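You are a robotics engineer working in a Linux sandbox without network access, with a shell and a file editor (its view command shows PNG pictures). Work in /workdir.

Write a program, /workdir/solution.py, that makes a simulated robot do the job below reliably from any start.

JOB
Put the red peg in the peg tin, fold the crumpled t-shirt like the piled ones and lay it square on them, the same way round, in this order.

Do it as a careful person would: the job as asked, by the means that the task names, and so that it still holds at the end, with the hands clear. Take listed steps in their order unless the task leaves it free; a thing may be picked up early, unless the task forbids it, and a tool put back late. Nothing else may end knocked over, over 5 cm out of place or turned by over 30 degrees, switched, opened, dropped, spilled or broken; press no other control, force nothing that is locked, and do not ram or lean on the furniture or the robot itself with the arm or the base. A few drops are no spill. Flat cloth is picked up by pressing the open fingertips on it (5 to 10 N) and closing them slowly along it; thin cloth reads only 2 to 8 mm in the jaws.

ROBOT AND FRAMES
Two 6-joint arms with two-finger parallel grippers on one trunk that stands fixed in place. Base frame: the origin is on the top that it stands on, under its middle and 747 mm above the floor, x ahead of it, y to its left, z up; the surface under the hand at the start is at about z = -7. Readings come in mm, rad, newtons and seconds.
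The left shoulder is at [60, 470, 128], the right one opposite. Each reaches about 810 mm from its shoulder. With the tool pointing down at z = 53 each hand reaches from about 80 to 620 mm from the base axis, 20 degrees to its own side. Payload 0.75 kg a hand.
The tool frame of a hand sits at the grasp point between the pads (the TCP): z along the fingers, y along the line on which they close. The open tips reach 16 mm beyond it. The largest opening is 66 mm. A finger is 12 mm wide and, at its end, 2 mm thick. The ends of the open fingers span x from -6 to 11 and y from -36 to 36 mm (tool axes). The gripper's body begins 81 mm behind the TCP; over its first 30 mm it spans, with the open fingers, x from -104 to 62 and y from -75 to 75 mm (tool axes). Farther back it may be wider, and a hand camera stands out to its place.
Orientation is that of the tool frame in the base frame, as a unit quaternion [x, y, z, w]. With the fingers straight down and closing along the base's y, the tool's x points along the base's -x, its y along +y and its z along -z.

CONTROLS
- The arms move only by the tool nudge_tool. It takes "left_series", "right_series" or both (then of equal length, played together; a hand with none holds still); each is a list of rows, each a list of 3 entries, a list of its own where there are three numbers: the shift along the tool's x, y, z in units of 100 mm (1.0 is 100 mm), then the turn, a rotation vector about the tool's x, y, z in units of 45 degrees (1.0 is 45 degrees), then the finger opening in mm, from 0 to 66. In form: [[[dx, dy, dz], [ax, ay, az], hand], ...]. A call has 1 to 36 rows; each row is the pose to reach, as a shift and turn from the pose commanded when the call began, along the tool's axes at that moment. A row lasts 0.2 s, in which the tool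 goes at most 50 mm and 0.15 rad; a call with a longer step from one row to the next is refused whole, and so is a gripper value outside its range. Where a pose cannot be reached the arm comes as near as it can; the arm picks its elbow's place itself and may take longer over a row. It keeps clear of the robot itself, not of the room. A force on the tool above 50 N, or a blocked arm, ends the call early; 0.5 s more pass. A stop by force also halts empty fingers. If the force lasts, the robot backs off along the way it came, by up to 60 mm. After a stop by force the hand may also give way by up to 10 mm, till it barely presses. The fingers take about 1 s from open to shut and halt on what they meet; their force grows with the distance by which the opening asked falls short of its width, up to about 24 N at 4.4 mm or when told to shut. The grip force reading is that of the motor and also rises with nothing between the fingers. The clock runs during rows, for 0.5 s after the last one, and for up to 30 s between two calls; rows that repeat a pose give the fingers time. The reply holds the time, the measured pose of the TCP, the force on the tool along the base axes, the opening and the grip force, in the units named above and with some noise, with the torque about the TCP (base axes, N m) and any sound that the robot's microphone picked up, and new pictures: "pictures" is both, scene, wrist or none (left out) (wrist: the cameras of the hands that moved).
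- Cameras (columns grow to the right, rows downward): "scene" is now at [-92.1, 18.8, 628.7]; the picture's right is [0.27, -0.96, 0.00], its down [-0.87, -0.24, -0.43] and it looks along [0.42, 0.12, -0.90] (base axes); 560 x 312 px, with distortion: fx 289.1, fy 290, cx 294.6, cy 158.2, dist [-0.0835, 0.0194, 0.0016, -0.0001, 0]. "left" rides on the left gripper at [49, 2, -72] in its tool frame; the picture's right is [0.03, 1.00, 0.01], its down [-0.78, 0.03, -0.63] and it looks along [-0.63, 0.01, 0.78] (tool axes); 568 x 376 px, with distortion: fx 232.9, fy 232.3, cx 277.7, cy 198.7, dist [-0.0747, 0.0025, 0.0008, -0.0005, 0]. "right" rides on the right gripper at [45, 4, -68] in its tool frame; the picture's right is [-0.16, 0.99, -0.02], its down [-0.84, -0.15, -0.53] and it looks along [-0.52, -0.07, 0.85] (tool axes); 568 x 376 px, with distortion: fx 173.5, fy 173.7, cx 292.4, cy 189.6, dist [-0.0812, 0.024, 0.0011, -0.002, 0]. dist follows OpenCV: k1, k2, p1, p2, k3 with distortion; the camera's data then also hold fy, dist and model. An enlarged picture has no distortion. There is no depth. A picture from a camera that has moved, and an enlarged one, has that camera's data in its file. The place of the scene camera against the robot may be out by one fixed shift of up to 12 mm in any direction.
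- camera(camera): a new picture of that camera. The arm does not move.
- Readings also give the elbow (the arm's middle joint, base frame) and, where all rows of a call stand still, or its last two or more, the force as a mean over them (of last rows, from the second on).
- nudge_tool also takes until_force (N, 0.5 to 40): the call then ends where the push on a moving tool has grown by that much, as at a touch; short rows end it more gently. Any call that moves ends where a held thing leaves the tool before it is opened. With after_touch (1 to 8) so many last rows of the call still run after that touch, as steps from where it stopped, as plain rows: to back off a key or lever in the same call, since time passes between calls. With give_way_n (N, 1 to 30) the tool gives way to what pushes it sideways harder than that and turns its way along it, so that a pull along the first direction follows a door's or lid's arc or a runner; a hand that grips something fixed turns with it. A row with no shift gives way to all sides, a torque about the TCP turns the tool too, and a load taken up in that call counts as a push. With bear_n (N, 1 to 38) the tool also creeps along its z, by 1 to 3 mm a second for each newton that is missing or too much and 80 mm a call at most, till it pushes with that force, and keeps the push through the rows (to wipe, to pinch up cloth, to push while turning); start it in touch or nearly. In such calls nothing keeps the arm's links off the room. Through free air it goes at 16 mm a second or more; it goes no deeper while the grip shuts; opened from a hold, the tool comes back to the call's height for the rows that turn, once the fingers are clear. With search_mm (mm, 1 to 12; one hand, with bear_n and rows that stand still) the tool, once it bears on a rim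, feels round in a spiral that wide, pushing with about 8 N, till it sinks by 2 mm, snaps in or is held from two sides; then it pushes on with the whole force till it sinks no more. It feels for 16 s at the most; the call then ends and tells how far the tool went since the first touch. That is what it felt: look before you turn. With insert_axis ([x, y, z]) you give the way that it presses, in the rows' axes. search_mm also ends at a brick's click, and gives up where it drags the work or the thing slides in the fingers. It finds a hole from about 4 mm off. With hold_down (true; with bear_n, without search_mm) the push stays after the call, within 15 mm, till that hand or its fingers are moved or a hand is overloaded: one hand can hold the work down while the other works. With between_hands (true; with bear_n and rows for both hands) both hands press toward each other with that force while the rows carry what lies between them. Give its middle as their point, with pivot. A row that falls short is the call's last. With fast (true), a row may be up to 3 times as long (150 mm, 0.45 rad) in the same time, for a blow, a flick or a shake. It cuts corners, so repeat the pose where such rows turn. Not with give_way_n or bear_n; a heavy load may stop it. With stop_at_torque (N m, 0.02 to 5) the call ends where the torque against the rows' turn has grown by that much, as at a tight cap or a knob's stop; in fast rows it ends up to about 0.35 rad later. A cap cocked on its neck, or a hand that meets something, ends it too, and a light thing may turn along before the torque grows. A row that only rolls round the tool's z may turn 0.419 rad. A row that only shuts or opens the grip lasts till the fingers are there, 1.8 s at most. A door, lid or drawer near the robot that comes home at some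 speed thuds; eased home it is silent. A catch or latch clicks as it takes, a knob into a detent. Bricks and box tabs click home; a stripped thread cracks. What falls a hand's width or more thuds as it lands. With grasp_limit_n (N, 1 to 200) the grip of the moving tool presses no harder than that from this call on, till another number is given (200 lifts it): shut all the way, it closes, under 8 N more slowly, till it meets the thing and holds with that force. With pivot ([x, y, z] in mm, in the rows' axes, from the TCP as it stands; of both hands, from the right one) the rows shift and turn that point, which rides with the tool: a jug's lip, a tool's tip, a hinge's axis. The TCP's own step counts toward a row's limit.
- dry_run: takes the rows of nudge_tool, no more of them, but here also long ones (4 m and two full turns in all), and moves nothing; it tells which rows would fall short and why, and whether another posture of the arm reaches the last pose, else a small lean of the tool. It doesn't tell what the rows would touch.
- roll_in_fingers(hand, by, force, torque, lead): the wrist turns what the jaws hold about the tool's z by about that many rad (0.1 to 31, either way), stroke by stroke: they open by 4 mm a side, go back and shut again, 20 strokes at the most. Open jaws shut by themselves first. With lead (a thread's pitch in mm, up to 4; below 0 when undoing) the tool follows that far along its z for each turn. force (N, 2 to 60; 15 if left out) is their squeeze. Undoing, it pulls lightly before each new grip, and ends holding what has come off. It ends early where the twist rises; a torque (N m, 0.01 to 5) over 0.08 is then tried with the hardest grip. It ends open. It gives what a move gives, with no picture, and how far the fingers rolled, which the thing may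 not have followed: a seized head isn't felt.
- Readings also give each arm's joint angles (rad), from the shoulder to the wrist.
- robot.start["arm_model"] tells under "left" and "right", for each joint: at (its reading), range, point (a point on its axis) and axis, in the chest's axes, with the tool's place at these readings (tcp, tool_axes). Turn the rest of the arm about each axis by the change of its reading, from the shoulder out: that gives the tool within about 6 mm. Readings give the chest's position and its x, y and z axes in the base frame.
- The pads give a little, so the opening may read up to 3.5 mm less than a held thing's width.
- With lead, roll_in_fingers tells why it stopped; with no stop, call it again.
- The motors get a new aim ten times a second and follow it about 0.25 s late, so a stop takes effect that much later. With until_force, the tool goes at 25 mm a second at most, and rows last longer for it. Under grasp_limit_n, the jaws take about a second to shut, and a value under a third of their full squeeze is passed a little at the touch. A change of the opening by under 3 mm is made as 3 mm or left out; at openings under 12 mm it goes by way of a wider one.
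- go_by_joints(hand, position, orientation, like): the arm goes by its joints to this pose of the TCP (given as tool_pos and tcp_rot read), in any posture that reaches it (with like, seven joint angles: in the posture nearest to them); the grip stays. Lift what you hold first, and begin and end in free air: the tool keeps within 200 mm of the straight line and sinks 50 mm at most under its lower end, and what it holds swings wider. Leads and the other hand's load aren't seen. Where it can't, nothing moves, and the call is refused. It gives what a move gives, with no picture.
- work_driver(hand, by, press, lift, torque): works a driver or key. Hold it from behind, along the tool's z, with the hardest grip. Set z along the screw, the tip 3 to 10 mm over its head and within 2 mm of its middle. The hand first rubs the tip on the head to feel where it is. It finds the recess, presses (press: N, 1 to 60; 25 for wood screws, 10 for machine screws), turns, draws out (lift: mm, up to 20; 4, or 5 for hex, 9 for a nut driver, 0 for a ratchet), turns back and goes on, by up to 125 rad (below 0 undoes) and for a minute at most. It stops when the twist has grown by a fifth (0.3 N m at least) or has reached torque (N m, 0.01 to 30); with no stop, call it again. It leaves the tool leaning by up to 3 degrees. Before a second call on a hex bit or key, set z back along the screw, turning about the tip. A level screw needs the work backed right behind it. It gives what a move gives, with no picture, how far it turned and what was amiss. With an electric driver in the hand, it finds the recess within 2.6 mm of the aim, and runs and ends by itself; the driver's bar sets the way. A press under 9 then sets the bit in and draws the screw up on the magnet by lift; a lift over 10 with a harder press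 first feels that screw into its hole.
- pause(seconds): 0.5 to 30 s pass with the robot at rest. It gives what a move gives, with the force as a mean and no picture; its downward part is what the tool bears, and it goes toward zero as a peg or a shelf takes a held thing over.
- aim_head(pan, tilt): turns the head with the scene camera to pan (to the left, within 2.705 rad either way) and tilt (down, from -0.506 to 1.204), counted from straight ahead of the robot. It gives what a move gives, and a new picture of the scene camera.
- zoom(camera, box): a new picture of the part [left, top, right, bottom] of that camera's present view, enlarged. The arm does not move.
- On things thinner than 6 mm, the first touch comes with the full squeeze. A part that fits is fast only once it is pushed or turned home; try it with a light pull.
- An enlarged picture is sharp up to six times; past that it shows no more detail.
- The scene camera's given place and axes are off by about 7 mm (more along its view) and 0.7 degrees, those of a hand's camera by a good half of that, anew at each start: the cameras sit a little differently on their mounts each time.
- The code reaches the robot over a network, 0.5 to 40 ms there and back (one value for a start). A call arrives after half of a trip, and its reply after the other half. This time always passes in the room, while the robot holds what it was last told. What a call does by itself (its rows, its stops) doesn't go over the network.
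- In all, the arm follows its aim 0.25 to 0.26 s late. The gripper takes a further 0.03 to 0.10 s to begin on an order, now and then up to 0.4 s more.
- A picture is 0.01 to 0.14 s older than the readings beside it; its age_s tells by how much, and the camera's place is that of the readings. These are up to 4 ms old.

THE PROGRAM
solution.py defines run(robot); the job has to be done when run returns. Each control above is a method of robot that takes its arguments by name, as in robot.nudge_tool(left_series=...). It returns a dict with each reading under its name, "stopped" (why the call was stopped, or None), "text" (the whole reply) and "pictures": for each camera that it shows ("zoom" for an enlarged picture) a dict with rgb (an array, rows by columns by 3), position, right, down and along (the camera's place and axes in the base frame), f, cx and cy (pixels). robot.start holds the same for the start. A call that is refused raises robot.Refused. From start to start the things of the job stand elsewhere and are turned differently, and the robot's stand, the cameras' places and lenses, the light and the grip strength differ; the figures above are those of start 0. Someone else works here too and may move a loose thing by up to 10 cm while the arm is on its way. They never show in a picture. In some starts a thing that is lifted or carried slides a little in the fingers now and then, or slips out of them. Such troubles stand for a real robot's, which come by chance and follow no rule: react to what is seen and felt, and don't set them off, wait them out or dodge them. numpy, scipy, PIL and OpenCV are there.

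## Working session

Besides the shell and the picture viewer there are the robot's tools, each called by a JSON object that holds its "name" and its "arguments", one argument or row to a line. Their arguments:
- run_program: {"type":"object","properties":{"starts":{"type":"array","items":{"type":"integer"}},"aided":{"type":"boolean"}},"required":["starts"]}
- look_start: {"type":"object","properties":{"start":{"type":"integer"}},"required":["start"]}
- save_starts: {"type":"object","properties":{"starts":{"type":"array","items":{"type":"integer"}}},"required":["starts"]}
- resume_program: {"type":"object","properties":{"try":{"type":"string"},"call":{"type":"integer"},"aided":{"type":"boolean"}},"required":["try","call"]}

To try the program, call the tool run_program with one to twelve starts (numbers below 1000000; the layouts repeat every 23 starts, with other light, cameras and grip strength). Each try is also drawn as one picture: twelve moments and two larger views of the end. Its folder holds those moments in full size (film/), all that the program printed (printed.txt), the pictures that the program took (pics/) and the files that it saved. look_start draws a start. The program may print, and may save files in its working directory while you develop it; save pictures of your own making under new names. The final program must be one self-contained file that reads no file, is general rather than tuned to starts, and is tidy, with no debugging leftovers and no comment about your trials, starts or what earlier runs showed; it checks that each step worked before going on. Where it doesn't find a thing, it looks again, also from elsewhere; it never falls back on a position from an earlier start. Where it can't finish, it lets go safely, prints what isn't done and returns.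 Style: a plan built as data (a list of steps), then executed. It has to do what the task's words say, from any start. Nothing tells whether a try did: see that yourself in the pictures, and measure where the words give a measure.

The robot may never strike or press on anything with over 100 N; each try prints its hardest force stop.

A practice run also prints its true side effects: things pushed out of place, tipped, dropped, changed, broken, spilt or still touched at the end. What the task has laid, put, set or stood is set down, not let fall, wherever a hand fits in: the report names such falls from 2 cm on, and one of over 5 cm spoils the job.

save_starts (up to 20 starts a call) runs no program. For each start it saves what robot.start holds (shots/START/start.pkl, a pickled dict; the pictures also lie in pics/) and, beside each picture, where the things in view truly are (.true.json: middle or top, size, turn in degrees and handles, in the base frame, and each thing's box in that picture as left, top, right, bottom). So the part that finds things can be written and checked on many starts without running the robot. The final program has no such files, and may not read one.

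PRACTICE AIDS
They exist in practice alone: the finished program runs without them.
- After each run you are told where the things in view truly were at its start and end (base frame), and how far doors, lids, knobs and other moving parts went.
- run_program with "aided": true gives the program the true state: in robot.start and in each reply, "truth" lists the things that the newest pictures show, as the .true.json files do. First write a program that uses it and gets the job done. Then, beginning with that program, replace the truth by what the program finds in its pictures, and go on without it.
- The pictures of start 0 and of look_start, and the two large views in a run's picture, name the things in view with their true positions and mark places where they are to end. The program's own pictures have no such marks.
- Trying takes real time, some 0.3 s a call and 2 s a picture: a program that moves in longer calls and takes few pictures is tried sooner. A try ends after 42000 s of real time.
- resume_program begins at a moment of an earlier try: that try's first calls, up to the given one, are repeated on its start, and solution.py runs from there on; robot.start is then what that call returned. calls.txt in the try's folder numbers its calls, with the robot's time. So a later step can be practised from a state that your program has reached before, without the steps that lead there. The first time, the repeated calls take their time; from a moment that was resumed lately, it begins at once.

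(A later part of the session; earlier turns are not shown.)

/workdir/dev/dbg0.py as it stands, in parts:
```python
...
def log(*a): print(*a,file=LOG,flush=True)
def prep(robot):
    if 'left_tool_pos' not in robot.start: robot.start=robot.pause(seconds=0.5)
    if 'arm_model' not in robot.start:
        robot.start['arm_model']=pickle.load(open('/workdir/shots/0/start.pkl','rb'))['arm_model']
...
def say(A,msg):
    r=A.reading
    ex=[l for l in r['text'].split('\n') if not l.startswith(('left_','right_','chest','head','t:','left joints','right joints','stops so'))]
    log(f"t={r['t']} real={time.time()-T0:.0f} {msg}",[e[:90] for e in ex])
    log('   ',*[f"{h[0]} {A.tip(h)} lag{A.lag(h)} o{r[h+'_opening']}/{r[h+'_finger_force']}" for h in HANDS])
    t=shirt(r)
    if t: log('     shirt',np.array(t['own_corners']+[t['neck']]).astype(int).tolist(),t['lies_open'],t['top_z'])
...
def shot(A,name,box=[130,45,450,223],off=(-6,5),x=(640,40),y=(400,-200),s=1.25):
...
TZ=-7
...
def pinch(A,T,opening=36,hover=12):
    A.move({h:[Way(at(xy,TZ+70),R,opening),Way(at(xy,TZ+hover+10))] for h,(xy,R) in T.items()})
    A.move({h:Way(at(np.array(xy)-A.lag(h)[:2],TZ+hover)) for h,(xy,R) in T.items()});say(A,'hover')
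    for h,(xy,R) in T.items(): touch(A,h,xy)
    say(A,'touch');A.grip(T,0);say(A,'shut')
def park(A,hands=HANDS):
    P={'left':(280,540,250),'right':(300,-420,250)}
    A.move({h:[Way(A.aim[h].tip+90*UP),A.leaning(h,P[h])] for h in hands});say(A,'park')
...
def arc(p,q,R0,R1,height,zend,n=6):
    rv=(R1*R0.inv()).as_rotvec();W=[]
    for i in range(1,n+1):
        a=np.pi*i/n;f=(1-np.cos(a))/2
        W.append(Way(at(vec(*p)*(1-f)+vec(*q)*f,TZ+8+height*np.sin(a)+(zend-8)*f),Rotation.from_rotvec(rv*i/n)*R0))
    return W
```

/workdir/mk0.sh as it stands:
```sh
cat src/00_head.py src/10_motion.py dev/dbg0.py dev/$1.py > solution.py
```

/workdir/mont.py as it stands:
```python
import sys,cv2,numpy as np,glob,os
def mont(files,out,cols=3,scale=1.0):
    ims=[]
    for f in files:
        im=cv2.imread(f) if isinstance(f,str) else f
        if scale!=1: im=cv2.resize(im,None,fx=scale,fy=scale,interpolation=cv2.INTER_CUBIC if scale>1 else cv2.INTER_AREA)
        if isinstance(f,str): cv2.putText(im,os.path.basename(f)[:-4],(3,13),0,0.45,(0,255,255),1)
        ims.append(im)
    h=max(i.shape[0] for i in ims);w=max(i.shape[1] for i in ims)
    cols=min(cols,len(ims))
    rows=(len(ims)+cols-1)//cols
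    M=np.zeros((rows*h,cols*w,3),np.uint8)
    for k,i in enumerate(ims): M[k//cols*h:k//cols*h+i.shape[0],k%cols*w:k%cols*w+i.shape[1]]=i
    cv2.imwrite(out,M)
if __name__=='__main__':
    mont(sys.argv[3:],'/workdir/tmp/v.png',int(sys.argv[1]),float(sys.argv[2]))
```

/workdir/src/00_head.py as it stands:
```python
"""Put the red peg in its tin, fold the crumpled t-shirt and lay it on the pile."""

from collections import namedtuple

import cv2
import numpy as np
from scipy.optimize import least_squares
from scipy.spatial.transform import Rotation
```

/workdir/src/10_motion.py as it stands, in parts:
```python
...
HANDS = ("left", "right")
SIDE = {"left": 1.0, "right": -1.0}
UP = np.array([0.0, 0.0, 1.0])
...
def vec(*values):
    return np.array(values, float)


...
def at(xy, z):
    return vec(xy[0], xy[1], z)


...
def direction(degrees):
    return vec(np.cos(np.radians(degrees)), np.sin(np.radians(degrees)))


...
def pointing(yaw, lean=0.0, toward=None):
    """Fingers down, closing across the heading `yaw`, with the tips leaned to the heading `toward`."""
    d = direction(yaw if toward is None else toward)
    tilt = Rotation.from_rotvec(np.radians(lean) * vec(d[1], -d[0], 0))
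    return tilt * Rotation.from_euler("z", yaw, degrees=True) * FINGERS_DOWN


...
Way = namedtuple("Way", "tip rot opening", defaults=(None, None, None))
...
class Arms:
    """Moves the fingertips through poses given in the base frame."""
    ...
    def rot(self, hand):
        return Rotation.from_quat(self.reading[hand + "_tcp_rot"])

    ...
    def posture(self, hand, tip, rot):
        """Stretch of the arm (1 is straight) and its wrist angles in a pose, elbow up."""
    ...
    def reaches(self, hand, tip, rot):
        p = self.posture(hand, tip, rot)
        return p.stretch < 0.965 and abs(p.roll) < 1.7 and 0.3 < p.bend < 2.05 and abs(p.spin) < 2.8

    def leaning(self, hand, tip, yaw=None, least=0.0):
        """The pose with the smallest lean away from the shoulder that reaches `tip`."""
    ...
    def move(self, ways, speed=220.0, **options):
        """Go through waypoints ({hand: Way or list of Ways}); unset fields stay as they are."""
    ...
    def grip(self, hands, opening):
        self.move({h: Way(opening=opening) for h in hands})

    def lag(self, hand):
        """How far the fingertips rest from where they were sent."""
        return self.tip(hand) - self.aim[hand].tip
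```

```bash
cd /workdir && mkdir -p queue && cat >> dev/dbg0.py <<'EOF'
def job():
    for f in sorted(os.listdir('/workdir/queue')):
        try:
            os.rename('/workdir/queue/'+f,'job_'+f);print('job',f);return f
        except OSError: pass
def edgepose(A,h,p,tilt,into=0,least=25,zs=(0,60)):
    for sw in range(least,60,3):
        R=Rotation.from_euler('z',into,degrees=True)*Rotation.from_euler('y',-tilt,degrees=True)*pointing(-90*SIDE[h],sw)
        if all(A.reaches(h,at(p,z),R) for z in zs): return R
    log('no reach',h,p,tilt,A.posture(h,at(p,zs[0]),R));return R
EOF
cat > dev/e7.py <<'EOF'
def run(robot):
    prep(robot);A=Arms(robot);J=job()
    kw=dict(box=[165,55,415,235],x=(620,80),y=(340,-100),s=1)
    if J=='a':
        P={'left':(570,204),'right':(568,54)};Q={'left':(166,208),'right':(166,44)}
        R0={h:A.leaning(h,at(P[h],60)).rot for h in HANDS}
        R1={h:edgepose(A,h,Q[h],15) for h in HANDS}
        pinch(A,{h:(P[h],R0[h]) for h in HANDS},opening=40);shot(A,'pinch',**kw)
        A.move({h:arc(P[h],Q[h],R0[h],R1[h],175,22,n=8) for h in HANDS});say(A,'folded');shot(A,'held',**kw)
        A.grip(HANDS,24);park(A);shot(A,'half',**kw)
    else:
        P={'left':(160,200),'right':(156,48)};Q={'left':(392,203),'right':(396,51)}
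        R0={h:edgepose(A,h,P[h],10) for h in HANDS}
        R1={h:edgepose(A,h,Q[h],-20) for h in HANDS}
        pinch(A,{h:(P[h],R0[h]) for h in HANDS},opening=40);shot(A,'pinch',**kw)
        path=[(190,80),(200,160),(190,222),(240,200),(320,135),(375,60),(396,16)]
        A.move({h:[Way(vec(x,Q[h][1],z),edgepose(A,h,(x,Q[h][1]),10-5*i,zs=(z,))) for i,(x,z) in enumerate(path)] for h in HANDS});say(A,'folded');shot(A,'held',**kw)
        A.grip(HANDS,24);park(A);shot(A,'half',**kw)
EOF
sh mk0.sh e7; touch queue/a queue/b
```

```text
(no output)
```

{"name": "resume_program", "arguments": {
  "try": "018_start0",
  "call": 73,
  "aided": true
}}

```text
start 0: the program ran to its end; ended at 147 s after 13 calls; force stops 0; side effects: none; picture: runs/019_start0/film.png
truly, at the start (base frame, mm): red peg middle [97.0, -36.0, 1.0], turned 22.0 degrees; peg tin top [259.0, -184.0, -3.0], turned -94.0 degrees; green t-shirt middle [123.0, 217.0, 18.0], its own corners (two of the hem, then the upper outer ends) [[137.0, 205.0, -6.0], [124.0, 270.0, -6.0], [116.0, 312.0, -2.0], [160.0, 126.0, -6.0]], the middle of its top edge [161.0, 325.0, -6.0], 24% lying open; blue peg middle [279.0, -161.0, 5.0], turned -94.0 degrees; peg tin middle [259.0, -184.0, 10.0], turned -94.0 degrees; washing basket middle [462.0, 547.0, 30.0], turned 11.0 degrees; folded green t-shirt middle [36.0, -235.0, 24.0], turned -93.0 degrees; folded green t-shirt middle [47.0, -231.0, 3.0], turned -95.0 degrees
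truly, at the end (base frame, mm): red peg middle [97.0, -36.0, 1.0], turned 22.0 degrees; peg tin top [259.0, -184.0, -3.0], turned -94.0 degrees; green t-shirt middle [254.0, 129.0, 5.0], its own corners (two of the hem, then the upper outer ends) [[129.0, 210.0, -6.0], [136.0, 62.0, -6.0], [280.0, 93.0, 2.0], [238.0, 179.0, 12.0]], the middle of its top edge [156.0, 134.0, -6.0], 31% lying open; washing basket middle [462.0, 547.0, 30.0], turned 11.0 degrees; peg tin middle [259.0, -184.0, 10.0], turned -94.0 degrees; blue peg middle [279.0, -161.0, 5.0], turned -94.0 degrees; folded green t-shirt middle [36.0, -235.0, 24.0], turned -93.0 degrees; folded green t-shirt middle [47.0, -231.0, 3.0], turned -95.0 degrees
job a
```

{"name": "resume_program", "arguments": {
  "try": "018_start0",
  "call": 73,
  "aided": true
}}

```text
start 0: the program ran to its end; ended at 141 s after 13 calls; force stops 0; side effects: none; picture: runs/020_start0/film.png
truly, at the start (base frame, mm): red peg middle [97.0, -36.0, 1.0], turned 22.0 degrees; peg tin top [259.0, -184.0, -3.0], turned -94.0 degrees; green t-shirt middle [123.0, 217.0, 18.0], its own corners (two of the hem, then the upper outer ends) [[137.0, 205.0, -6.0], [124.0, 270.0, -6.0], [116.0, 312.0, -2.0], [160.0, 126.0, -6.0]], the middle of its top edge [161.0, 325.0, -6.0], 24% lying open; blue peg middle [279.0, -161.0, 5.0], turned -94.0 degrees; peg tin middle [259.0, -184.0, 10.0], turned -94.0 degrees; washing basket middle [462.0, 547.0, 30.0], turned 11.0 degrees; folded green t-shirt middle [36.0, -235.0, 24.0], turned -93.0 degrees; folded green t-shirt middle [47.0, -231.0, 3.0], turned -95.0 degrees
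truly, at the end (base frame, mm): red peg middle [97.0, -36.0, 1.0], turned 22.0 degrees; peg tin top [259.0, -184.0, -3.0], turned -94.0 degrees; green t-shirt middle [349.0, 129.0, 0.0], its own corners (two of the hem, then the upper outer ends) [[573.0, 180.0, 11.0], [560.0, 92.0, 11.0], [276.0, 90.0, 4.0], [235.0, 180.0, 14.0]], the middle of its top edge [153.0, 134.0, -5.0], 56% lying open; washing basket middle [462.0, 547.0, 30.0], turned 11.0 degrees; peg tin middle [259.0, -184.0, 10.0], turned -94.0 degrees; blue peg middle [279.0, -161.0, 5.0], turned -94.0 degrees; folded green t-shirt middle [36.0, -235.0, 24.0], turned -93.0 degrees; folded green t-shirt middle [47.0, -231.0, 3.0], turned -95.0 degrees
job b
```

```bash
cd /workdir; ls -la --time-style=full-iso runs/019*/log.txt runs/020*/log.txt runs/019*/top* runs/020*/top*; cat runs/019*/log.txt runs/020*/log.txt; python3 mont.py 3 1 runs/019*/top_*.png runs/020*/top_*.png
```

```text
-rw-r--r-- 1 agent agent   1520 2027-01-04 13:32:02.159748833 +0000 runs/019_start0/log.txt
-rw-r--r-- 1 agent agent 308326 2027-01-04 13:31:02.611073449 +0000 runs/019_start0/top_01_pinch.png
-rw-r--r-- 1 agent agent 279870 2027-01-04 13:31:36.991074899 +0000 runs/019_start0/top_02_held.png
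-rw-r--r-- 1 agent agent 268100 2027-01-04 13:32:02.859075990 +0000 runs/019_start0/top_03_half.png
-rw-r--r-- 1 agent agent   1519 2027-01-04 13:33:39.020760404 +0000 runs/020_start0/log.txt
-rw-r--r-- 1 agent agent 313033 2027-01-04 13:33:18.303079172 +0000 runs/020_start0/top_01_pinch.png
-rw-r--r-- 1 agent agent 334004 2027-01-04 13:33:24.847079448 +0000 runs/020_start0/top_02_held.png
-rw-r--r-- 1 agent agent 301799 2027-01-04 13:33:39.583080070 +0000 runs/020_start0/top_03_half.png
no reach left (166, 208) 15 Posture(stretch=np.float64(0.18346223585797006), roll=np.float64(-2.540625068227165), bend=np.float64(1.0544117935815969), spin=np.float64(-2.818779273670042))
t=126.5 real=289 hover []
    l [570.8 205.3   4.9] lag[ 4.1  5.5 -0.1] o39.6/0.0 r [568.7  52.5   5.3] lag[-0.9 -5.5  0.3] o40.3/0.1
     shirt [[572, 179, 10], [562, 94, 11], [278, 92, 4], [235, 180, 14], [153, 134, -5]] 0.56 26.0
t=131.5 real=327 touch ['stopped in row 2 (right hand): the force on the tool changed by as much as was asked; the ']
    l [571.7 204.5  -4.6] lag[ 5.2  5.  -0.2] o39.6/0.1 r [570.7  54.1   5.7] lag[ 1.  -3.9 -0. ] o40.3/0.1
     shirt [[574, 178, -2], [563, 97, 10], [279, 92, 4], [235, 180, 14], [153, 134, -5]] 0.56 26.0
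t=137.1 real=388 shut []
    l [569.8 199.8  -4.1] lag[3.4 0.4 0.3] o3.8/24.2 r [565.   57.4   5.2] lag[-4.7 -0.6 -0.5] o4.1/4.6
     shirt [[579, 188, -2], [569, 96, 9], [283, 92, 4], [239, 180, 14], [156, 134, -5]] 0.56 25.0
t=141.0 real=423 folded ['left hand out of reach, approached as far as the arm can: row 16 (row 16: joint 6 at its e']
    l [179.1 206.8  46.8] lag[0. 0. 0.] o3.6/23.9 r [170.8  42.4  24.2] lag[0. 0. 0.] o3.6/3.6
     shirt [[179, 201, 54], [140, 60, 9], [280, 94, 2], [238, 179, 12], [156, 134, -5]] 0.28 58.0
t=146.8 real=448 park []
    l [277.7 542.3 246.9] lag[-2.3  2.3 -3.1] o23.8/0.1 r [ 297.1 -419.4  243.7] lag[-2.9  0.6 -6.3] o23.8/0.1
     shirt [[129, 210, -6], [136, 62, -6], [280, 93, 2], [238, 179, 12], [156, 134, -6]] 0.31 30.0
no reach left (160, 200) 10 Posture(stretch=np.float64(0.1966432993017451), roll=np.float64(-2.4966963882661553), bend=np.float64(1.0053206461127338), spin=np.float64(-2.951042919371753))
t=126.7 real=13 hover ['left hand out of reach, approached as far as the arm can: row 1 (row 1: joint 6 at its end']
    l [163.6 201.5  34.3] lag[0. 0. 0.] o39.6/0.0 r [155.2  43.    1.4] lag[0. 0. 0.] o40.3/0.1
     shirt [[573, 180, 11], [560, 90, 12], [278, 92, 5], [235, 180, 14], [153, 134, -5]] 0.56 26.0
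t=130.2 real=42 touch ['stopped in row 2 (right hand): the force on the tool changed by as much as was asked; the ']
    l [163.2 204.2  27.4] lag[ 1.6 -0.2  0.3] o39.6/0.1 r [155.4  44.9   1.3] lag[0.2 1.8 0.3] o39.8/0.1
     shirt [[573, 180, 11], [560, 90, 12], [278, 92, 4], [235, 180, 14], [153, 134, -5]] 0.56 26.0
t=131.5 real=51 shut []
    l [162.1 204.7  26.7] lag[ 0.5  0.3 -0.5] o0.0/19.1 r [155.9  42.6   0.6] lag[ 0.7 -0.5 -0.3] o0.0/18.5
     shirt [[573, 180, 11], [560, 91, 12], [276, 90, 4], [235, 180, 14], [153, 134, -5]] 0.56 26.0
t=136.0 real=57 folded []
    l [390.6 202.1  12.2] lag[-5.4 -0.9 -3.8] o0.0/18.8 r [390.8  53.6  18.8] lag[-5.2  2.6  2.8] o0.0/18.2
     shirt [[573, 180, 11], [560, 89, 12], [276, 90, 4], [235, 180, 14], [153, 134, -5]] 0.56 26.0
t=140.9 real=72 park []
    l [278.2 538.3 241.5] lag[-1.8 -1.7 -8.5] o24.0/0.1 r [ 300.3 -416.8  246.8] lag[ 0.3  3.2 -3.2] o24.0/0.1
     shirt [[573, 180, 11], [560, 92, 11], [276, 90, 4], [235, 180, 14], [153, 134, -5]] 0.56 26.0
```

View /workdir/tmp/v.png

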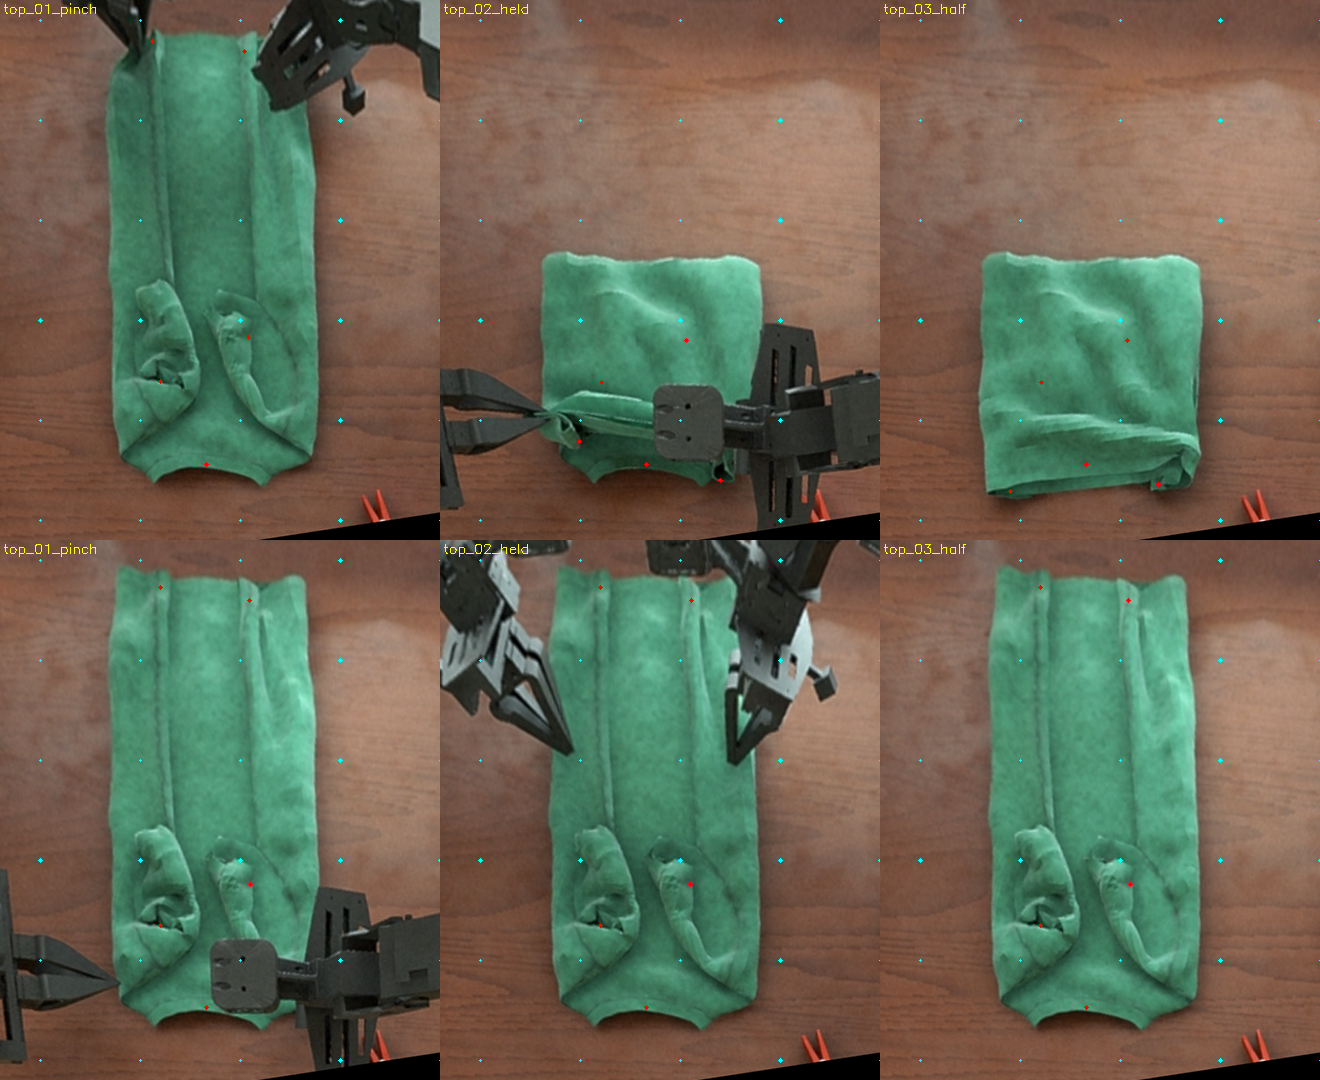

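```bash
cd /workdir && sed -i 's/abs(p.roll) < 1.7 and/abs(p.roll) < 2.4 and/' src/10_motion.py && cat > dev/e8.py <<'EOF'
def EP(h,tilt,sw,into=0): return Rotation.from_euler('z',into,degrees=True)*Rotation.from_euler('y',-tilt,degrees=True)*pointing(-90*SIDE[h],sw)
def run(robot):
    prep(robot);A=Arms(robot)
    kw=dict(box=[165,55,415,235],x=(620,80),y=(340,-100),s=1)
    P={'left':(150,200),'right':(152,56)}
    pinch(A,{'left':(P['left'],EP('left',0,5)),'right':(P['right'],EP('right',0,35))},opening=56);shot(A,'pinch',**kw)
    def both(x,y,z,tilt,sl,sr,a=0):
        v=direction(a+90)*72
        W={h:Way(at(vec(x,y)+SIDE[h]*v,z),EP(h,tilt,s,a)) for h,s in zip(HANDS,(sl,sr))}
        log(x,y,z,[np.round(A.posture(h,W[h].tip,W[h].rot),2).tolist() for h in HANDS]);return W
    def go(*W): return A.move({h:[w[h] for w in W] for h in HANDS})
    go(both(190,128,110,0,10,35),both(260,128,220,-5,20,35),both(270,100,310,-10,25,40));say(A,'up');robot.camera(camera='scene')
    A.reading=robot.aim_head(pan=-0.8,tilt=1.2)
    go(both(230,-80,310,-20,45,25),both(140,-229,310,-30,55,10),both(-50,-229,310,-55,42,5,-3));say(A,'over');robot.camera(camera='scene')
    go(both(-80,-229,270,-55,40,5,-3),both(-60,-230,240,-55,40,5,-3));say(A,'touchdown');robot.camera(camera='scene')
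    go(both(10,-234,185,-45,35,0,-3),both(80,-237,115,-40,35,0,-3),both(124,-240,52,-35,35,0,-3));say(A,'laid');robot.camera(camera='scene')
    A.grip(HANDS,20)
    go(both(175,-243,62,-35,38,0,-3),both(190,-243,160,-25,45,0,-3));park(A)
    robot.camera(camera='scene');shot(A,'pile',box=[240,110,460,260],x=(230,-130),y=(-80,-400),s=0.7)
EOF
sh mk0.sh e8
```

```text
(no output)
```

{"name": "resume_program", "arguments": {
  "try": "019_start0",
  "call": 85,
  "aided": true
}}

```text
start 0: the program ran to its end; ended at 180 s after 22 calls; force stops 0; side effects: none; picture: runs/021_start0/film.png
truly, at the start (base frame, mm): red peg middle [97.0, -36.0, 1.0], turned 22.0 degrees; peg tin top [259.0, -184.0, -3.0], turned -94.0 degrees; green t-shirt middle [123.0, 217.0, 18.0], its own corners (two of the hem, then the upper outer ends) [[137.0, 205.0, -6.0], [124.0, 270.0, -6.0], [116.0, 312.0, -2.0], [160.0, 126.0, -6.0]], the middle of its top edge [161.0, 325.0, -6.0], 24% lying open; blue peg middle [279.0, -161.0, 5.0], turned -94.0 degrees; peg tin middle [259.0, -184.0, 10.0], turned -94.0 degrees; washing basket middle [462.0, 547.0, 30.0], turned 11.0 degrees; folded green t-shirt middle [36.0, -235.0, 24.0], turned -93.0 degrees; folded green t-shirt middle [47.0, -231.0, 3.0], turned -95.0 degrees
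truly, at the end (base frame, mm): red peg middle [97.0, -36.0, 1.0], turned 22.0 degrees; peg tin top [259.0, -184.0, -3.0], turned -94.0 degrees; green t-shirt middle [74.0, -202.0, 44.0], its own corners (two of the hem, then the upper outer ends) [[177.0, -149.0, 44.0], [154.0, -304.0, 55.0], [79.0, -169.0, 42.0], [89.0, -135.0, 13.0]], the middle of its top edge [167.0, -161.0, 20.0], 29% lying open; washing basket middle [462.0, 547.0, 30.0], turned 11.0 degrees; peg tin middle [259.0, -184.0, 10.0], turned -94.0 degrees; blue peg middle [279.0, -161.0, 5.0], turned -94.0 degrees; folded green t-shirt middle [36.0, -235.0, 24.0], turned -93.0 degrees; folded green t-shirt middle [47.0, -231.0, 3.0], turned -95.0 degrees
```

```bash
cd /workdir && tail -3 runs/019*/calls.txt; cat runs/021*/log.txt; python3 mont.py 3 1 runs/021*/pics/*scene.png runs/021*/pics/*zoom.png
```

```text
84 142.5 s nudge_tool
85 146.8 s nudge_tool
86 146.8 s zoom
t=151.0 real=211 hover []
    l [151.7 200.5   4.3] lag[13.4  3.8 -0.7] o55.7/0.2 r [158.4  57.8   7.1] lag[14.7 -0.7  2.1] o55.9/0.9
     shirt [[123, 210, -6], [134, 64, -6], [279, 94, 3], [235, 178, 11], [155, 135, -6]] 0.3 27.0
t=156.0 real=263 touch ['stopped in row 4 (right hand): the force on the tool changed by as much as was asked; the ']
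    l [151.8 198.7  -0.4] lag[13.8  2.1 -0.7] o55.7/0.5 r [159.9  63.4   7.3] lag[14.9  4.4 -3.9] o55.7/0.2
     shirt [[124, 208, -6], [135, 70, -6], [279, 95, 2], [235, 178, 11], [155, 135, -6]] 0.29 28.0
t=161.5 real=321 shut []
    l [152.3 199.   -0.4] lag[14.3  2.4 -0.7] o6.5/7.0 r [161.2  62.4   8.3] lag[16.3  3.5 -2.9] o6.7/6.3
     shirt [[127, 209, -5], [132, 72, 4], [269, 93, 4], [223, 175, 10], [147, 136, -5]] 0.27 27.0
190 128 110 [[0.54, -0.1, 1.04, 0.55], [0.75, 0.31, 0.63, -0.51]]
260 128 220 [[0.68, -0.32, 1.36, 0.86], [0.87, 0.38, 1.1, -0.55]]
270 100 310 [[0.81, -0.44, 1.63, 0.76], [0.91, 0.5, 1.3, -0.53]]
t=164.4 real=346 up []
    l [275.5 175.7 306.6] lag[ 5.5  3.7 -3.4] o4.8/23.5 r [277.7  24.6 296.3] lag[  7.7  -3.4 -13.7] o6.7/5.9
     shirt [[251, 177, 294], [254, 32, 291], [232, 89, 44], [227, 179, 27], [167, 145, -5]] 0.18 329.0
230 -80 310 [[0.84, -0.7, 1.19, 0.55], [0.81, 0.55, 1.68, -0.64]]
140 -229 310 [[0.91, -0.73, 0.89, 0.25], [0.71, 0.51, 2.08, -0.72]]
-50 -229 310 [[0.93, -0.94, 1.01, -0.04], [0.56, 0.97, 1.84, -0.11]]
t=169.4 real=390 over []
    l [ -31.3 -158.4  297.5] lag[ 15.   -1.3 -12.5] o4.6/24.0 r [ -47.  -303.5  292.3] lag[  6.8  -2.6 -17.7] o6.2/4.8
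     shirt [[-51, -161, 310], [-62, -308, 295], [98, -174, 49], [112, -136, 32], [175, -169, 19]] 0.25 319.0
-80 -229 270 [[0.91, -0.99, 0.93, 0.04], [0.5, 0.96, 1.62, -0.09]]
-60 -230 240 [[0.89, -1.06, 0.92, 0.17], [0.46, 0.94, 1.66, -0.26]]
t=170.5 real=403 touchdown []
    l [ -43.6 -159.   234.6] lag[12.6 -0.9 -5.4] o4.6/24.0 r [ -59.5 -301.7  224.8] lag[  4.2   0.2 -15.2] o6.2/6.0
     shirt [[-63, -162, 247], [-71, -308, 228], [78, -168, 41], [88, -134, 15], [165, -158, 40]] 0.25 255.0
10 -234 185 [[0.91, -0.91, 1.06, 0.25], [0.46, 0.67, 1.72, -0.55]]
80 -237 115 [[0.91, -0.91, 1.05, 0.44], [0.44, 0.5, 1.56, -0.87]]
124 -240 52 [[0.91, -0.88, 1.0, 0.58], [0.43, 0.41, 1.32, -1.03]]
t=172.6 real=431 laid []
    l [ 136.8 -164.1   49.1] lag[ 9.   4.  -2.9] o4.8/24.2 r [ 125.4 -303.6   42.5] lag[ 5.1  8.3 -9.5] o7.7/9.0
     shirt [[124, -160, 64], [120, -316, 53], [79, -169, 42], [89, -135, 13], [171, -157, 27]] 0.26 84.0
175 -243 62 [[0.93, -0.9, 1.05, 0.6], [0.49, 0.34, 1.41, -1.1]]
190 -243 160 [[0.92, -0.77, 0.98, 0.54], [0.58, 0.26, 1.66, -0.94]]
t=179.6 real=464 park []
    l [279.9 540.3 246.4] lag[-0.1  0.3 -3.6] o19.7/0.1 r [ 297.4 -423.5  233.7] lag[ -2.6  -3.5 -16.3] o19.7/0.0
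     shirt [[177, -149, 44], [154, -304, 55], [79, -169, 42], [89, -135, 13], [167, -161, 20]] 0.29 88.0
```

View /workdir/tmp/v.png

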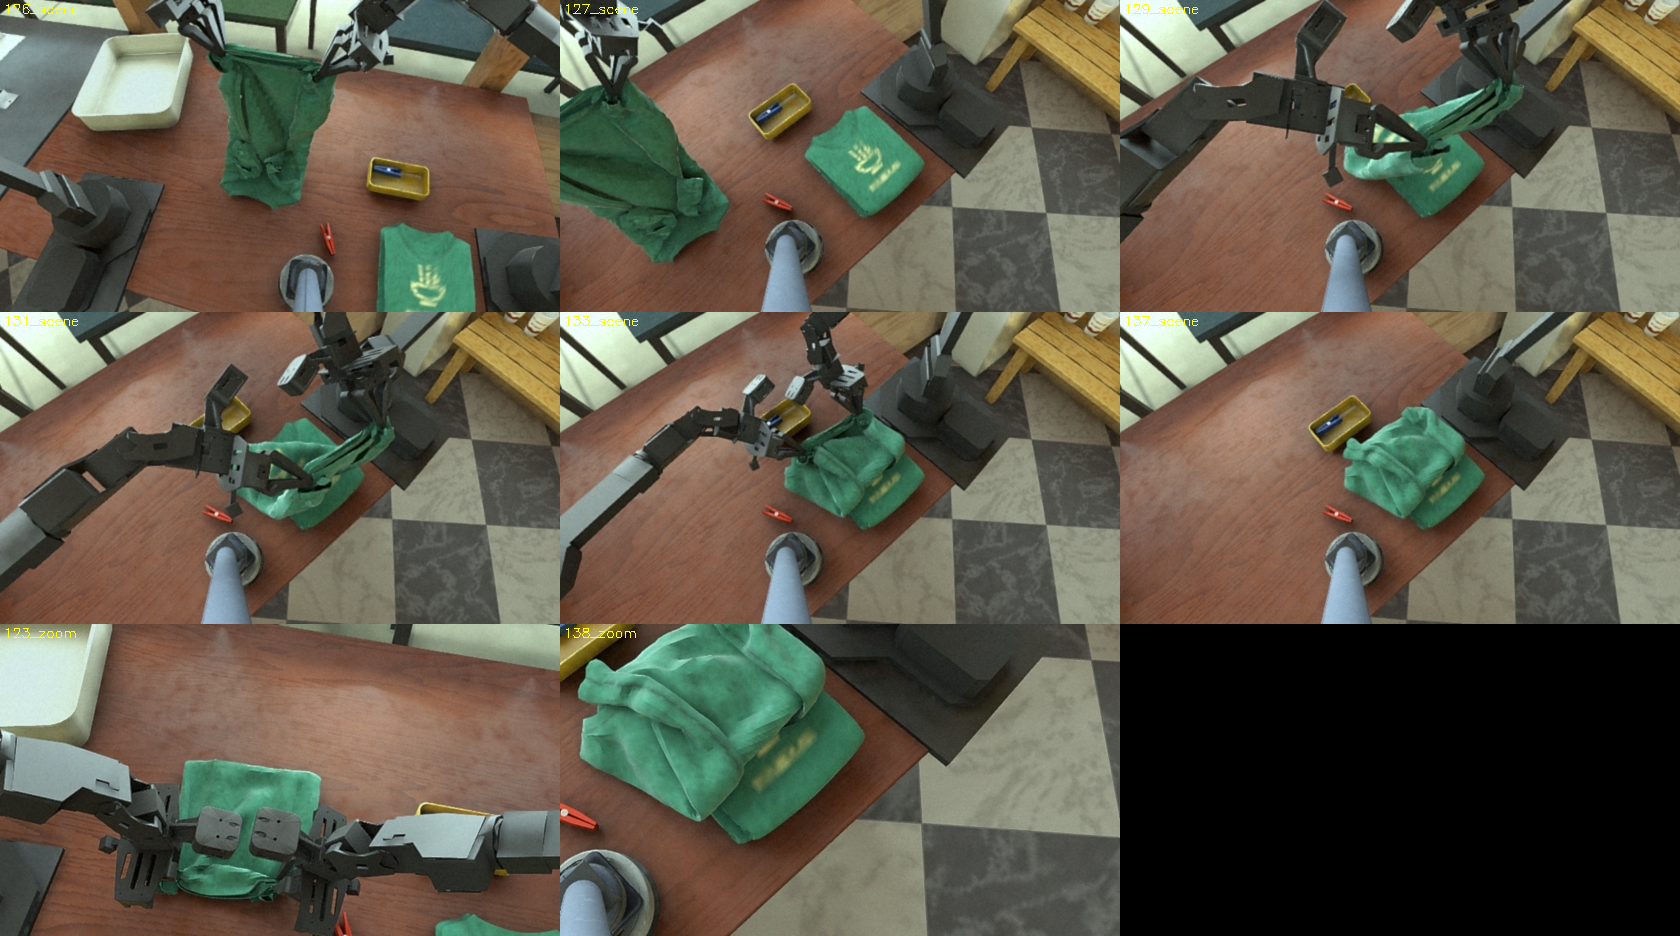

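```bash
cd /workdir
cat >> dev/dbg0.py <<'EOF'
def EP(h,tilt,sw,into=0): return Rotation.from_euler('z',into,degrees=True)*Rotation.from_euler('y',-tilt,degrees=True)*pointing(-90*SIDE[h],sw)
_play,_init=Arms.play,Arms.__init__
def _key(r): return '/workdir/aims/%.0f_%.0f_%.0f_%.0f.pkl'%(r['t']*10,r['left_tool_pos'][0]//4,r['right_tool_pos'][0]//4,r['right_tool_pos'][2]//4)
def play(self,rows,**o):
    ok=_play(self,rows,**o)
    pickle.dump(({h:tuple(w) for h,w in self.aim.items()},self.reading['left_tool_pos'],self.reading['right_tool_pos']),open(_key(self.reading),'wb'));return ok
def init(self,robot):
    _init(self,robot)
    import glob
    r=robot.start
    for f in glob.glob('/workdir/aims/%.0f_*'%(r['t']*10))+glob.glob('/workdir/aims/%.0f_*'%(r['t']*10-5)):
        a,l,q=pickle.load(open(f,'rb'))
        if np.abs(np.array(l)-r['left_tool_pos']).max()+np.abs(np.array(q)-r['right_tool_pos']).max()<2: self.aim={h:Way(*w) for h,w in a.items()};log('aim restored')
Arms.play,Arms.__init__=play,init
EOF
mkdir -p aims; cat > dev/e7.py <<'EOF'
def run(robot):
    prep(robot);A=Arms(robot)
    kw=dict(box=[165,55,415,235],x=(620,80),y=(340,-100),s=1)
    P={'left':(574,206),'right':(572,52)};Q={'left':(190,208),'right':(190,46)}
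    R0={h:A.leaning(h,at(P[h],60)).rot for h in HANDS}
    R1={'left':EP('left',20,5),'right':EP('right',20,35)}
    pinch(A,{h:(P[h],R0[h]) for h in HANDS},opening=36)
    A.move({h:arc(P[h],Q[h],R0[h],R1[h],175,40,n=8) for h in HANDS})
    A.move({h:Way(at(Q[h],TZ+20)-A.lag(h)) for h in HANDS});say(A,'folded');shot(A,'held',**kw)
    A.grip(HANDS,24);park(A);shot(A,'half',**kw)
EOF
sh mk0.sh e7
```

```text
(no output)
```

{"name": "resume_program", "arguments": {
  "try": "018_start0",
  "call": 73,
  "aided": true
}}

```text
start 0: the program ran to its end; ended at 143 s after 13 calls; force stops 0; side effects: none; picture: runs/022_start0/film.png
truly, at the start (base frame, mm): red peg middle [97.0, -36.0, 1.0], turned 22.0 degrees; peg tin top [259.0, -184.0, -3.0], turned -94.0 degrees; green t-shirt middle [123.0, 217.0, 18.0], its own corners (two of the hem, then the upper outer ends) [[137.0, 205.0, -6.0], [124.0, 270.0, -6.0], [116.0, 312.0, -2.0], [160.0, 126.0, -6.0]], the middle of its top edge [161.0, 325.0, -6.0], 24% lying open; blue peg middle [279.0, -161.0, 5.0], turned -94.0 degrees; peg tin middle [259.0, -184.0, 10.0], turned -94.0 degrees; washing basket middle [462.0, 547.0, 30.0], turned 11.0 degrees; folded green t-shirt middle [36.0, -235.0, 24.0], turned -93.0 degrees; folded green t-shirt middle [47.0, -231.0, 3.0], turned -95.0 degrees
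truly, at the end (base frame, mm): red peg middle [97.0, -36.0, 1.0], turned 22.0 degrees; peg tin top [259.0, -184.0, -3.0], turned -94.0 degrees; green t-shirt middle [261.0, 130.0, 5.0], its own corners (two of the hem, then the upper outer ends) [[150.0, 211.0, 10.0], [147.0, 65.0, -5.0], [284.0, 89.0, 4.0], [241.0, 177.0, 13.0]], the middle of its top edge [158.0, 131.0, -5.0], 30% lying open; washing basket middle [462.0, 547.0, 30.0], turned 11.0 degrees; peg tin middle [259.0, -184.0, 10.0], turned -94.0 degrees; blue peg middle [279.0, -161.0, 5.0], turned -94.0 degrees; folded green t-shirt middle [36.0, -235.0, 24.0], turned -93.0 degrees; folded green t-shirt middle [47.0, -231.0, 3.0], turned -95.0 degrees
```

```bash
cd /workdir && tail -3 runs/022*/calls.txt; cat runs/022*/log.txt; python3 mont.py 3 1 runs/022*/top*.png
```

```text
84 138.9 s nudge_tool
85 142.8 s nudge_tool
86 142.8 s zoom
t=126.5 real=16 hover []
    l [575.2 208.3   4.9] lag[ 3.8  5.3 -0.1] o35.5/0.0 r [573.   50.5   5.3] lag[-0.6 -5.7  0.3] o36.2/0.1
     shirt [[573, 181, 11], [562, 94, 11], [278, 92, 4], [235, 180, 14], [153, 134, -5]] 0.56 26.0
t=131.8 real=61 touch ['stopped in row 3 (right hand): the force on the tool changed by as much as was asked; the ']
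    l [576.3 207.1  -4.2] lag[ 5.2  4.8 -0.2] o35.5/0.0 r [576.5  52.7   5.9] lag[ 2.8 -3.4 -0.3] o36.2/0.1
     shirt [[574, 178, 2], [564, 99, 9], [279, 92, 4], [235, 180, 14], [153, 134, -5]] 0.56 26.0
t=133.1 real=74 shut []
    l [574.6 203.8  -3.9] lag[3.6 1.5 0.1] o3.6/23.9 r [574.5  54.8   5.8] lag[ 0.9 -1.3 -0.5] o2.4/24.1
     shirt [[580, 189, 0], [574, 103, 8], [285, 91, 4], [240, 178, 14], [158, 132, -5]] 0.55 25.0
t=137.5 real=115 folded []
    l [192.1 208.   12.9] lag[ 8.9 -1.  -0.1] o3.6/24.2 r [191.7  46.4  13.6] lag[ 7.3 -0.3  3.8] o2.4/23.9
     shirt [[177, 201, 14], [151, 62, 7], [283, 90, 5], [240, 177, 13], [158, 132, -5]] 0.3 25.0
t=142.8 real=142 park []
    l [277.  541.9 245.2] lag[-3.   1.9 -4.8] o23.8/0.1 r [ 293.3 -422.9  243.4] lag[-6.7 -2.9 -6.6] o24.5/0.1
     shirt [[150, 211, 10], [147, 65, -5], [284, 89, 4], [241, 177, 13], [158, 131, -5]] 0.3 32.0
```

View /workdir/tmp/v.png

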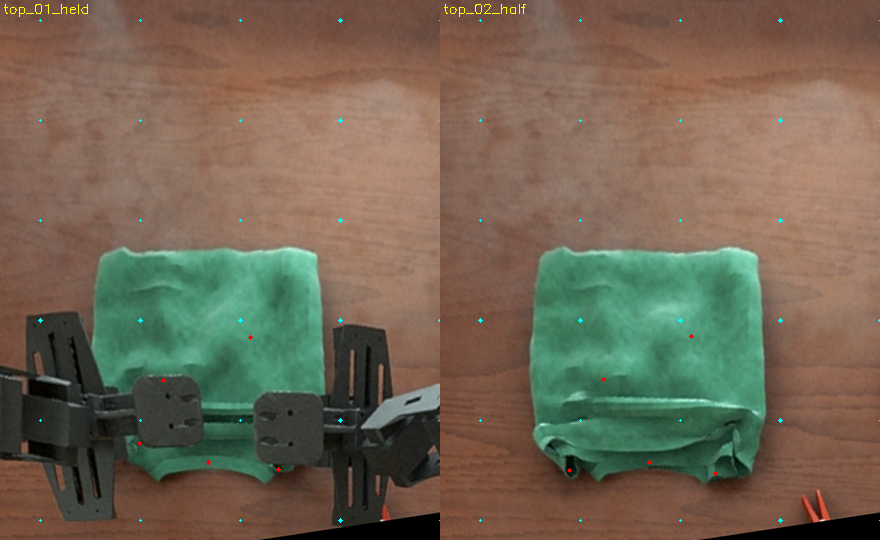

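```bash
cd /workdir && cat > dev/e9.py <<'EOF'
def bear(A,h,openings,n=6):
    a=A.aim[h]
    A.play([{h:a._replace(opening=o)} for o in openings],bear_n=n,insert_axis=a.rot.inv().apply(-UP).tolist())
    log(A.reading['text'].split('\n')[-3:],A.reading[h+'_contact_force']);say(A,'bear %s'%openings)
def run(robot):
    prep(robot);A=Arms(robot)
    kw=dict(box=[165,55,415,235],x=(620,80),y=(340,-100),s=1)
    T={'left':((163,195),EP('left',20,5)),'right':((163,60),EP('right',20,35))}
    A.move({h:[Way(at(xy,TZ+80),R,52),Way(at(xy,TZ+40))] for h,(xy,R) in T.items()})
    A.move({h:Way(at(np.array(xy)-A.lag(h)[:2],TZ+24)) for h,(xy,R) in T.items()});say(A,'hover')
    for h in HANDS:
        bear(A,h,[52]*8);robot.camera(camera=h)
        bear(A,h,[36]*3);robot.camera(camera=h)
        bear(A,h,[22]*3);robot.camera(camera=h)
        A.grip([h],0);robot.camera(camera=h);say(A,'shut')
    A.move({h:Way(A.aim[h].tip+vec(50,0,130)) for h in HANDS});say(A,'up')
    robot.zoom(camera='scene',box=[165,85,415,235])
EOF
sh mk0.sh e9
```

```text
(no output)
```

{"name": "resume_program", "arguments": {
  "try": "022_start0",
  "call": 85,
  "aided": true
}}

```text
start 0: the program ran to its end; ended at 161 s after 20 calls; force stops 0; side effects: ft shirt is still touched; picture: runs/023_start0/film.png
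truly, at the start (base frame, mm): red peg middle [97.0, -36.0, 1.0], turned 22.0 degrees; peg tin top [259.0, -184.0, -3.0], turned -94.0 degrees; green t-shirt middle [123.0, 217.0, 18.0], its own corners (two of the hem, then the upper outer ends) [[137.0, 205.0, -6.0], [124.0, 270.0, -6.0], [116.0, 312.0, -2.0], [160.0, 126.0, -6.0]], the middle of its top edge [161.0, 325.0, -6.0], 24% lying open; blue peg middle [279.0, -161.0, 5.0], turned -94.0 degrees; peg tin middle [259.0, -184.0, 10.0], turned -94.0 degrees; washing basket middle [462.0, 547.0, 30.0], turned 11.0 degrees; folded green t-shirt middle [36.0, -235.0, 24.0], turned -93.0 degrees; folded green t-shirt middle [47.0, -231.0, 3.0], turned -95.0 degrees
truly, at the end (base frame, mm): red peg middle [97.0, -36.0, 1.0], turned 22.0 degrees; green t-shirt middle [265.0, 131.0, 21.0], its own corners (two of the hem, then the upper outer ends) [[184.0, 215.0, 117.0], [204.0, 57.0, 107.0], [284.0, 90.0, 5.0], [240.0, 178.0, 13.0]], the middle of its top edge [157.0, 131.0, -5.0], 29% lying open; peg tin middle [259.0, -184.0, 10.0], turned -94.0 degrees; folded green t-shirt middle [47.0, -231.0, 3.0], turned -95.0 degrees; folded green t-shirt middle [36.0, -235.0, 24.0], turned -93.0 degrees
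```

```bash
cd /workdir && cat runs/023*/log.txt | cut -c1-420; python3 mont.py 4 0.8 runs/023*/pics/*.png
```

```text
aim restored
t=147.1 real=151 hover []
    l [164.4 193.4  17.1] lag[10.8  1.9  0.1] o51.6/0.0 r [166.3  57.1  10.7] lag[ 8.  -7.6 -6.3] o52.6/0.1
     shirt [[150, 212, 10], [147, 65, -5], [284, 89, 4], [241, 177, 13], [158, 131, -5]] 0.3 32.0
['chest position: [0.0, -0.2, 127.9]', 'chest axes: [[1.0, 0.0, 0.0001], [0.0, 1.0, 0.0001], [-0.0001, -0.0001, 1.0]]', 'head pan, tilt: [0.15, 1.051]'] [-1.3, 3.0, 12.4]
t=149.2 real=169 bear [52, 52, 52, 52, 52, 52, 52, 52] []
    l [163.5 193.1   4.9] lag[ 10.    1.5 -12.1] o50.9/0.1 r [165.8  57.6  10.9] lag[ 7.5 -7.  -6.1] o52.6/0.1
     shirt [[151, 215, 10], [147, 65, -5], [284, 89, 4], [241, 177, 13], [158, 131, -5]] 0.3 31.0
['chest position: [0.0, -0.2, 127.9]', 'chest axes: [[1.0, 0.0, 0.0001], [0.0, 1.0, 0.0001], [-0.0001, -0.0001, 1.0]]', 'head pan, tilt: [0.15, 1.051]'] [-3.3, 5.2, 17.7]
t=150.6 real=181 bear [36, 36, 36] []
    l [162.5 193.9   2.3] lag[  9.    2.3 -14.7] o35.8/0.0 r [165.7  57.6  10.9] lag[ 7.4 -7.  -6.1] o52.6/0.1
     shirt [[145, 219, 5], [147, 65, -5], [283, 90, 4], [241, 177, 13], [158, 131, -5]] 0.3 30.0
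['chest position: [0.0, -0.2, 127.9]', 'chest axes: [[1.0, 0.0, 0.0001], [0.0, 1.0, 0.0001], [-0.0001, -0.0001, 1.0]]', 'head pan, tilt: [0.15, 1.051]'] [-5.2, 5.6, 20.3]
t=151.9 real=194 bear [22, 22, 22] []
    l [160.9 192.4   0. ] lag[  7.4   0.8 -17. ] o21.6/0.0 r [165.7  57.6  10.9] lag[ 7.4 -7.  -6.1] o52.6/0.0
     shirt [[142, 220, 0], [147, 65, -5], [283, 90, 4], [241, 177, 13], [158, 131, -5]] 0.3 30.0
t=153.4 real=211 shut []
    l [162.8 190.8  -1.8] lag[  9.3  -0.7 -18.8] o3.8/23.6 r [165.7  57.6  10.9] lag[ 7.4 -7.  -6.1] o52.6/0.1
     shirt [[144, 214, -1], [147, 65, -5], [283, 90, 4], [240, 177, 13], [157, 131, -5]] 0.3 30.0
['chest position: [0.0, -0.2, 127.9]', 'chest axes: [[1.0, 0.0, 0.0001], [0.0, 1.0, 0.0001], [-0.0001, -0.0001, 1.0]]', 'head pan, tilt: [0.15, 1.051]'] [-0.3, -9.4, 8.3]
t=155.6 real=230 bear [52, 52, 52, 52, 52, 52, 52, 52] []
    l [162.8 190.8  -1.8] lag[  9.3  -0.7 -18.8] o3.8/24.1 r [165.4  61.    7.8] lag[ 7.1 -3.6 -9.2] o52.1/0.1
     shirt [[144, 214, -1], [147, 65, -5], [283, 90, 4], [240, 177, 13], [157, 131, -5]] 0.3 29.0
['chest position: [0.0, -0.2, 127.9]', 'chest axes: [[1.0, 0.0, 0.0001], [0.0, 1.0, 0.0001], [-0.0001, -0.0001, 1.0]]', 'head pan, tilt: [0.15, 1.051]'] [-2.2, -8.5, 9.6]
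t=156.9 real=244 bear [36, 36, 36] []
    l [162.8 190.8  -1.8] lag[  9.3  -0.7 -18.8] o3.8/24.2 r [160.1  62.2   5. ] lag[  1.8  -2.4 -12. ] o36.0/0.0
     shirt [[144, 214, -1], [147, 65, -6], [283, 90, 4], [240, 177, 13], [157, 131, -5]] 0.3 30.0
['chest position: [0.0, -0.2, 127.9]', 'chest axes: [[1.0, 0.0, 0.0001], [0.0, 1.0, 0.0001], [-0.0001, -0.0001, 1.0]]', 'head pan, tilt: [0.15, 1.051]'] [-1.2, -4.4, 8.1]
t=158.2 real=258 bear [22, 22, 22] []
    l [162.8 190.8  -1.8] lag[  9.3  -0.7 -18.8] o3.8/24.5 r [159.5  64.4   2.2] lag[  1.2  -0.2 -14.8] o21.6/0.1
     shirt [[144, 214, -1], [147, 65, -5], [283, 90, 4], [240, 177, 13], [157, 131, -5]] 0.3 29.0
t=159.3 real=272 shut []
    l [162.8 190.8  -1.8] lag[  9.3  -0.7 -18.8] o3.8/23.7 r [162.6  65.    1.1] lag[  4.2   0.3 -15.9] o2.9/24.3
     shirt [[144, 214, -1], [155, 66, -3], [283, 90, 4], [240, 177, 13], [157, 130, -5]] 0.3 28.0
t=160.6 real=284 up []
    l [205.6 198.8 117.6] lag[  2.    7.3 -29.4] o3.6/24.0 r [206.2  57.5 111.8] lag[ -2.1  -7.1 -35.2] o2.6/23.9
     shirt [[184, 215, 117], [204, 57, 107], [284, 90, 5], [240, 178, 13], [157, 131, -5]] 0.29 138.0
```

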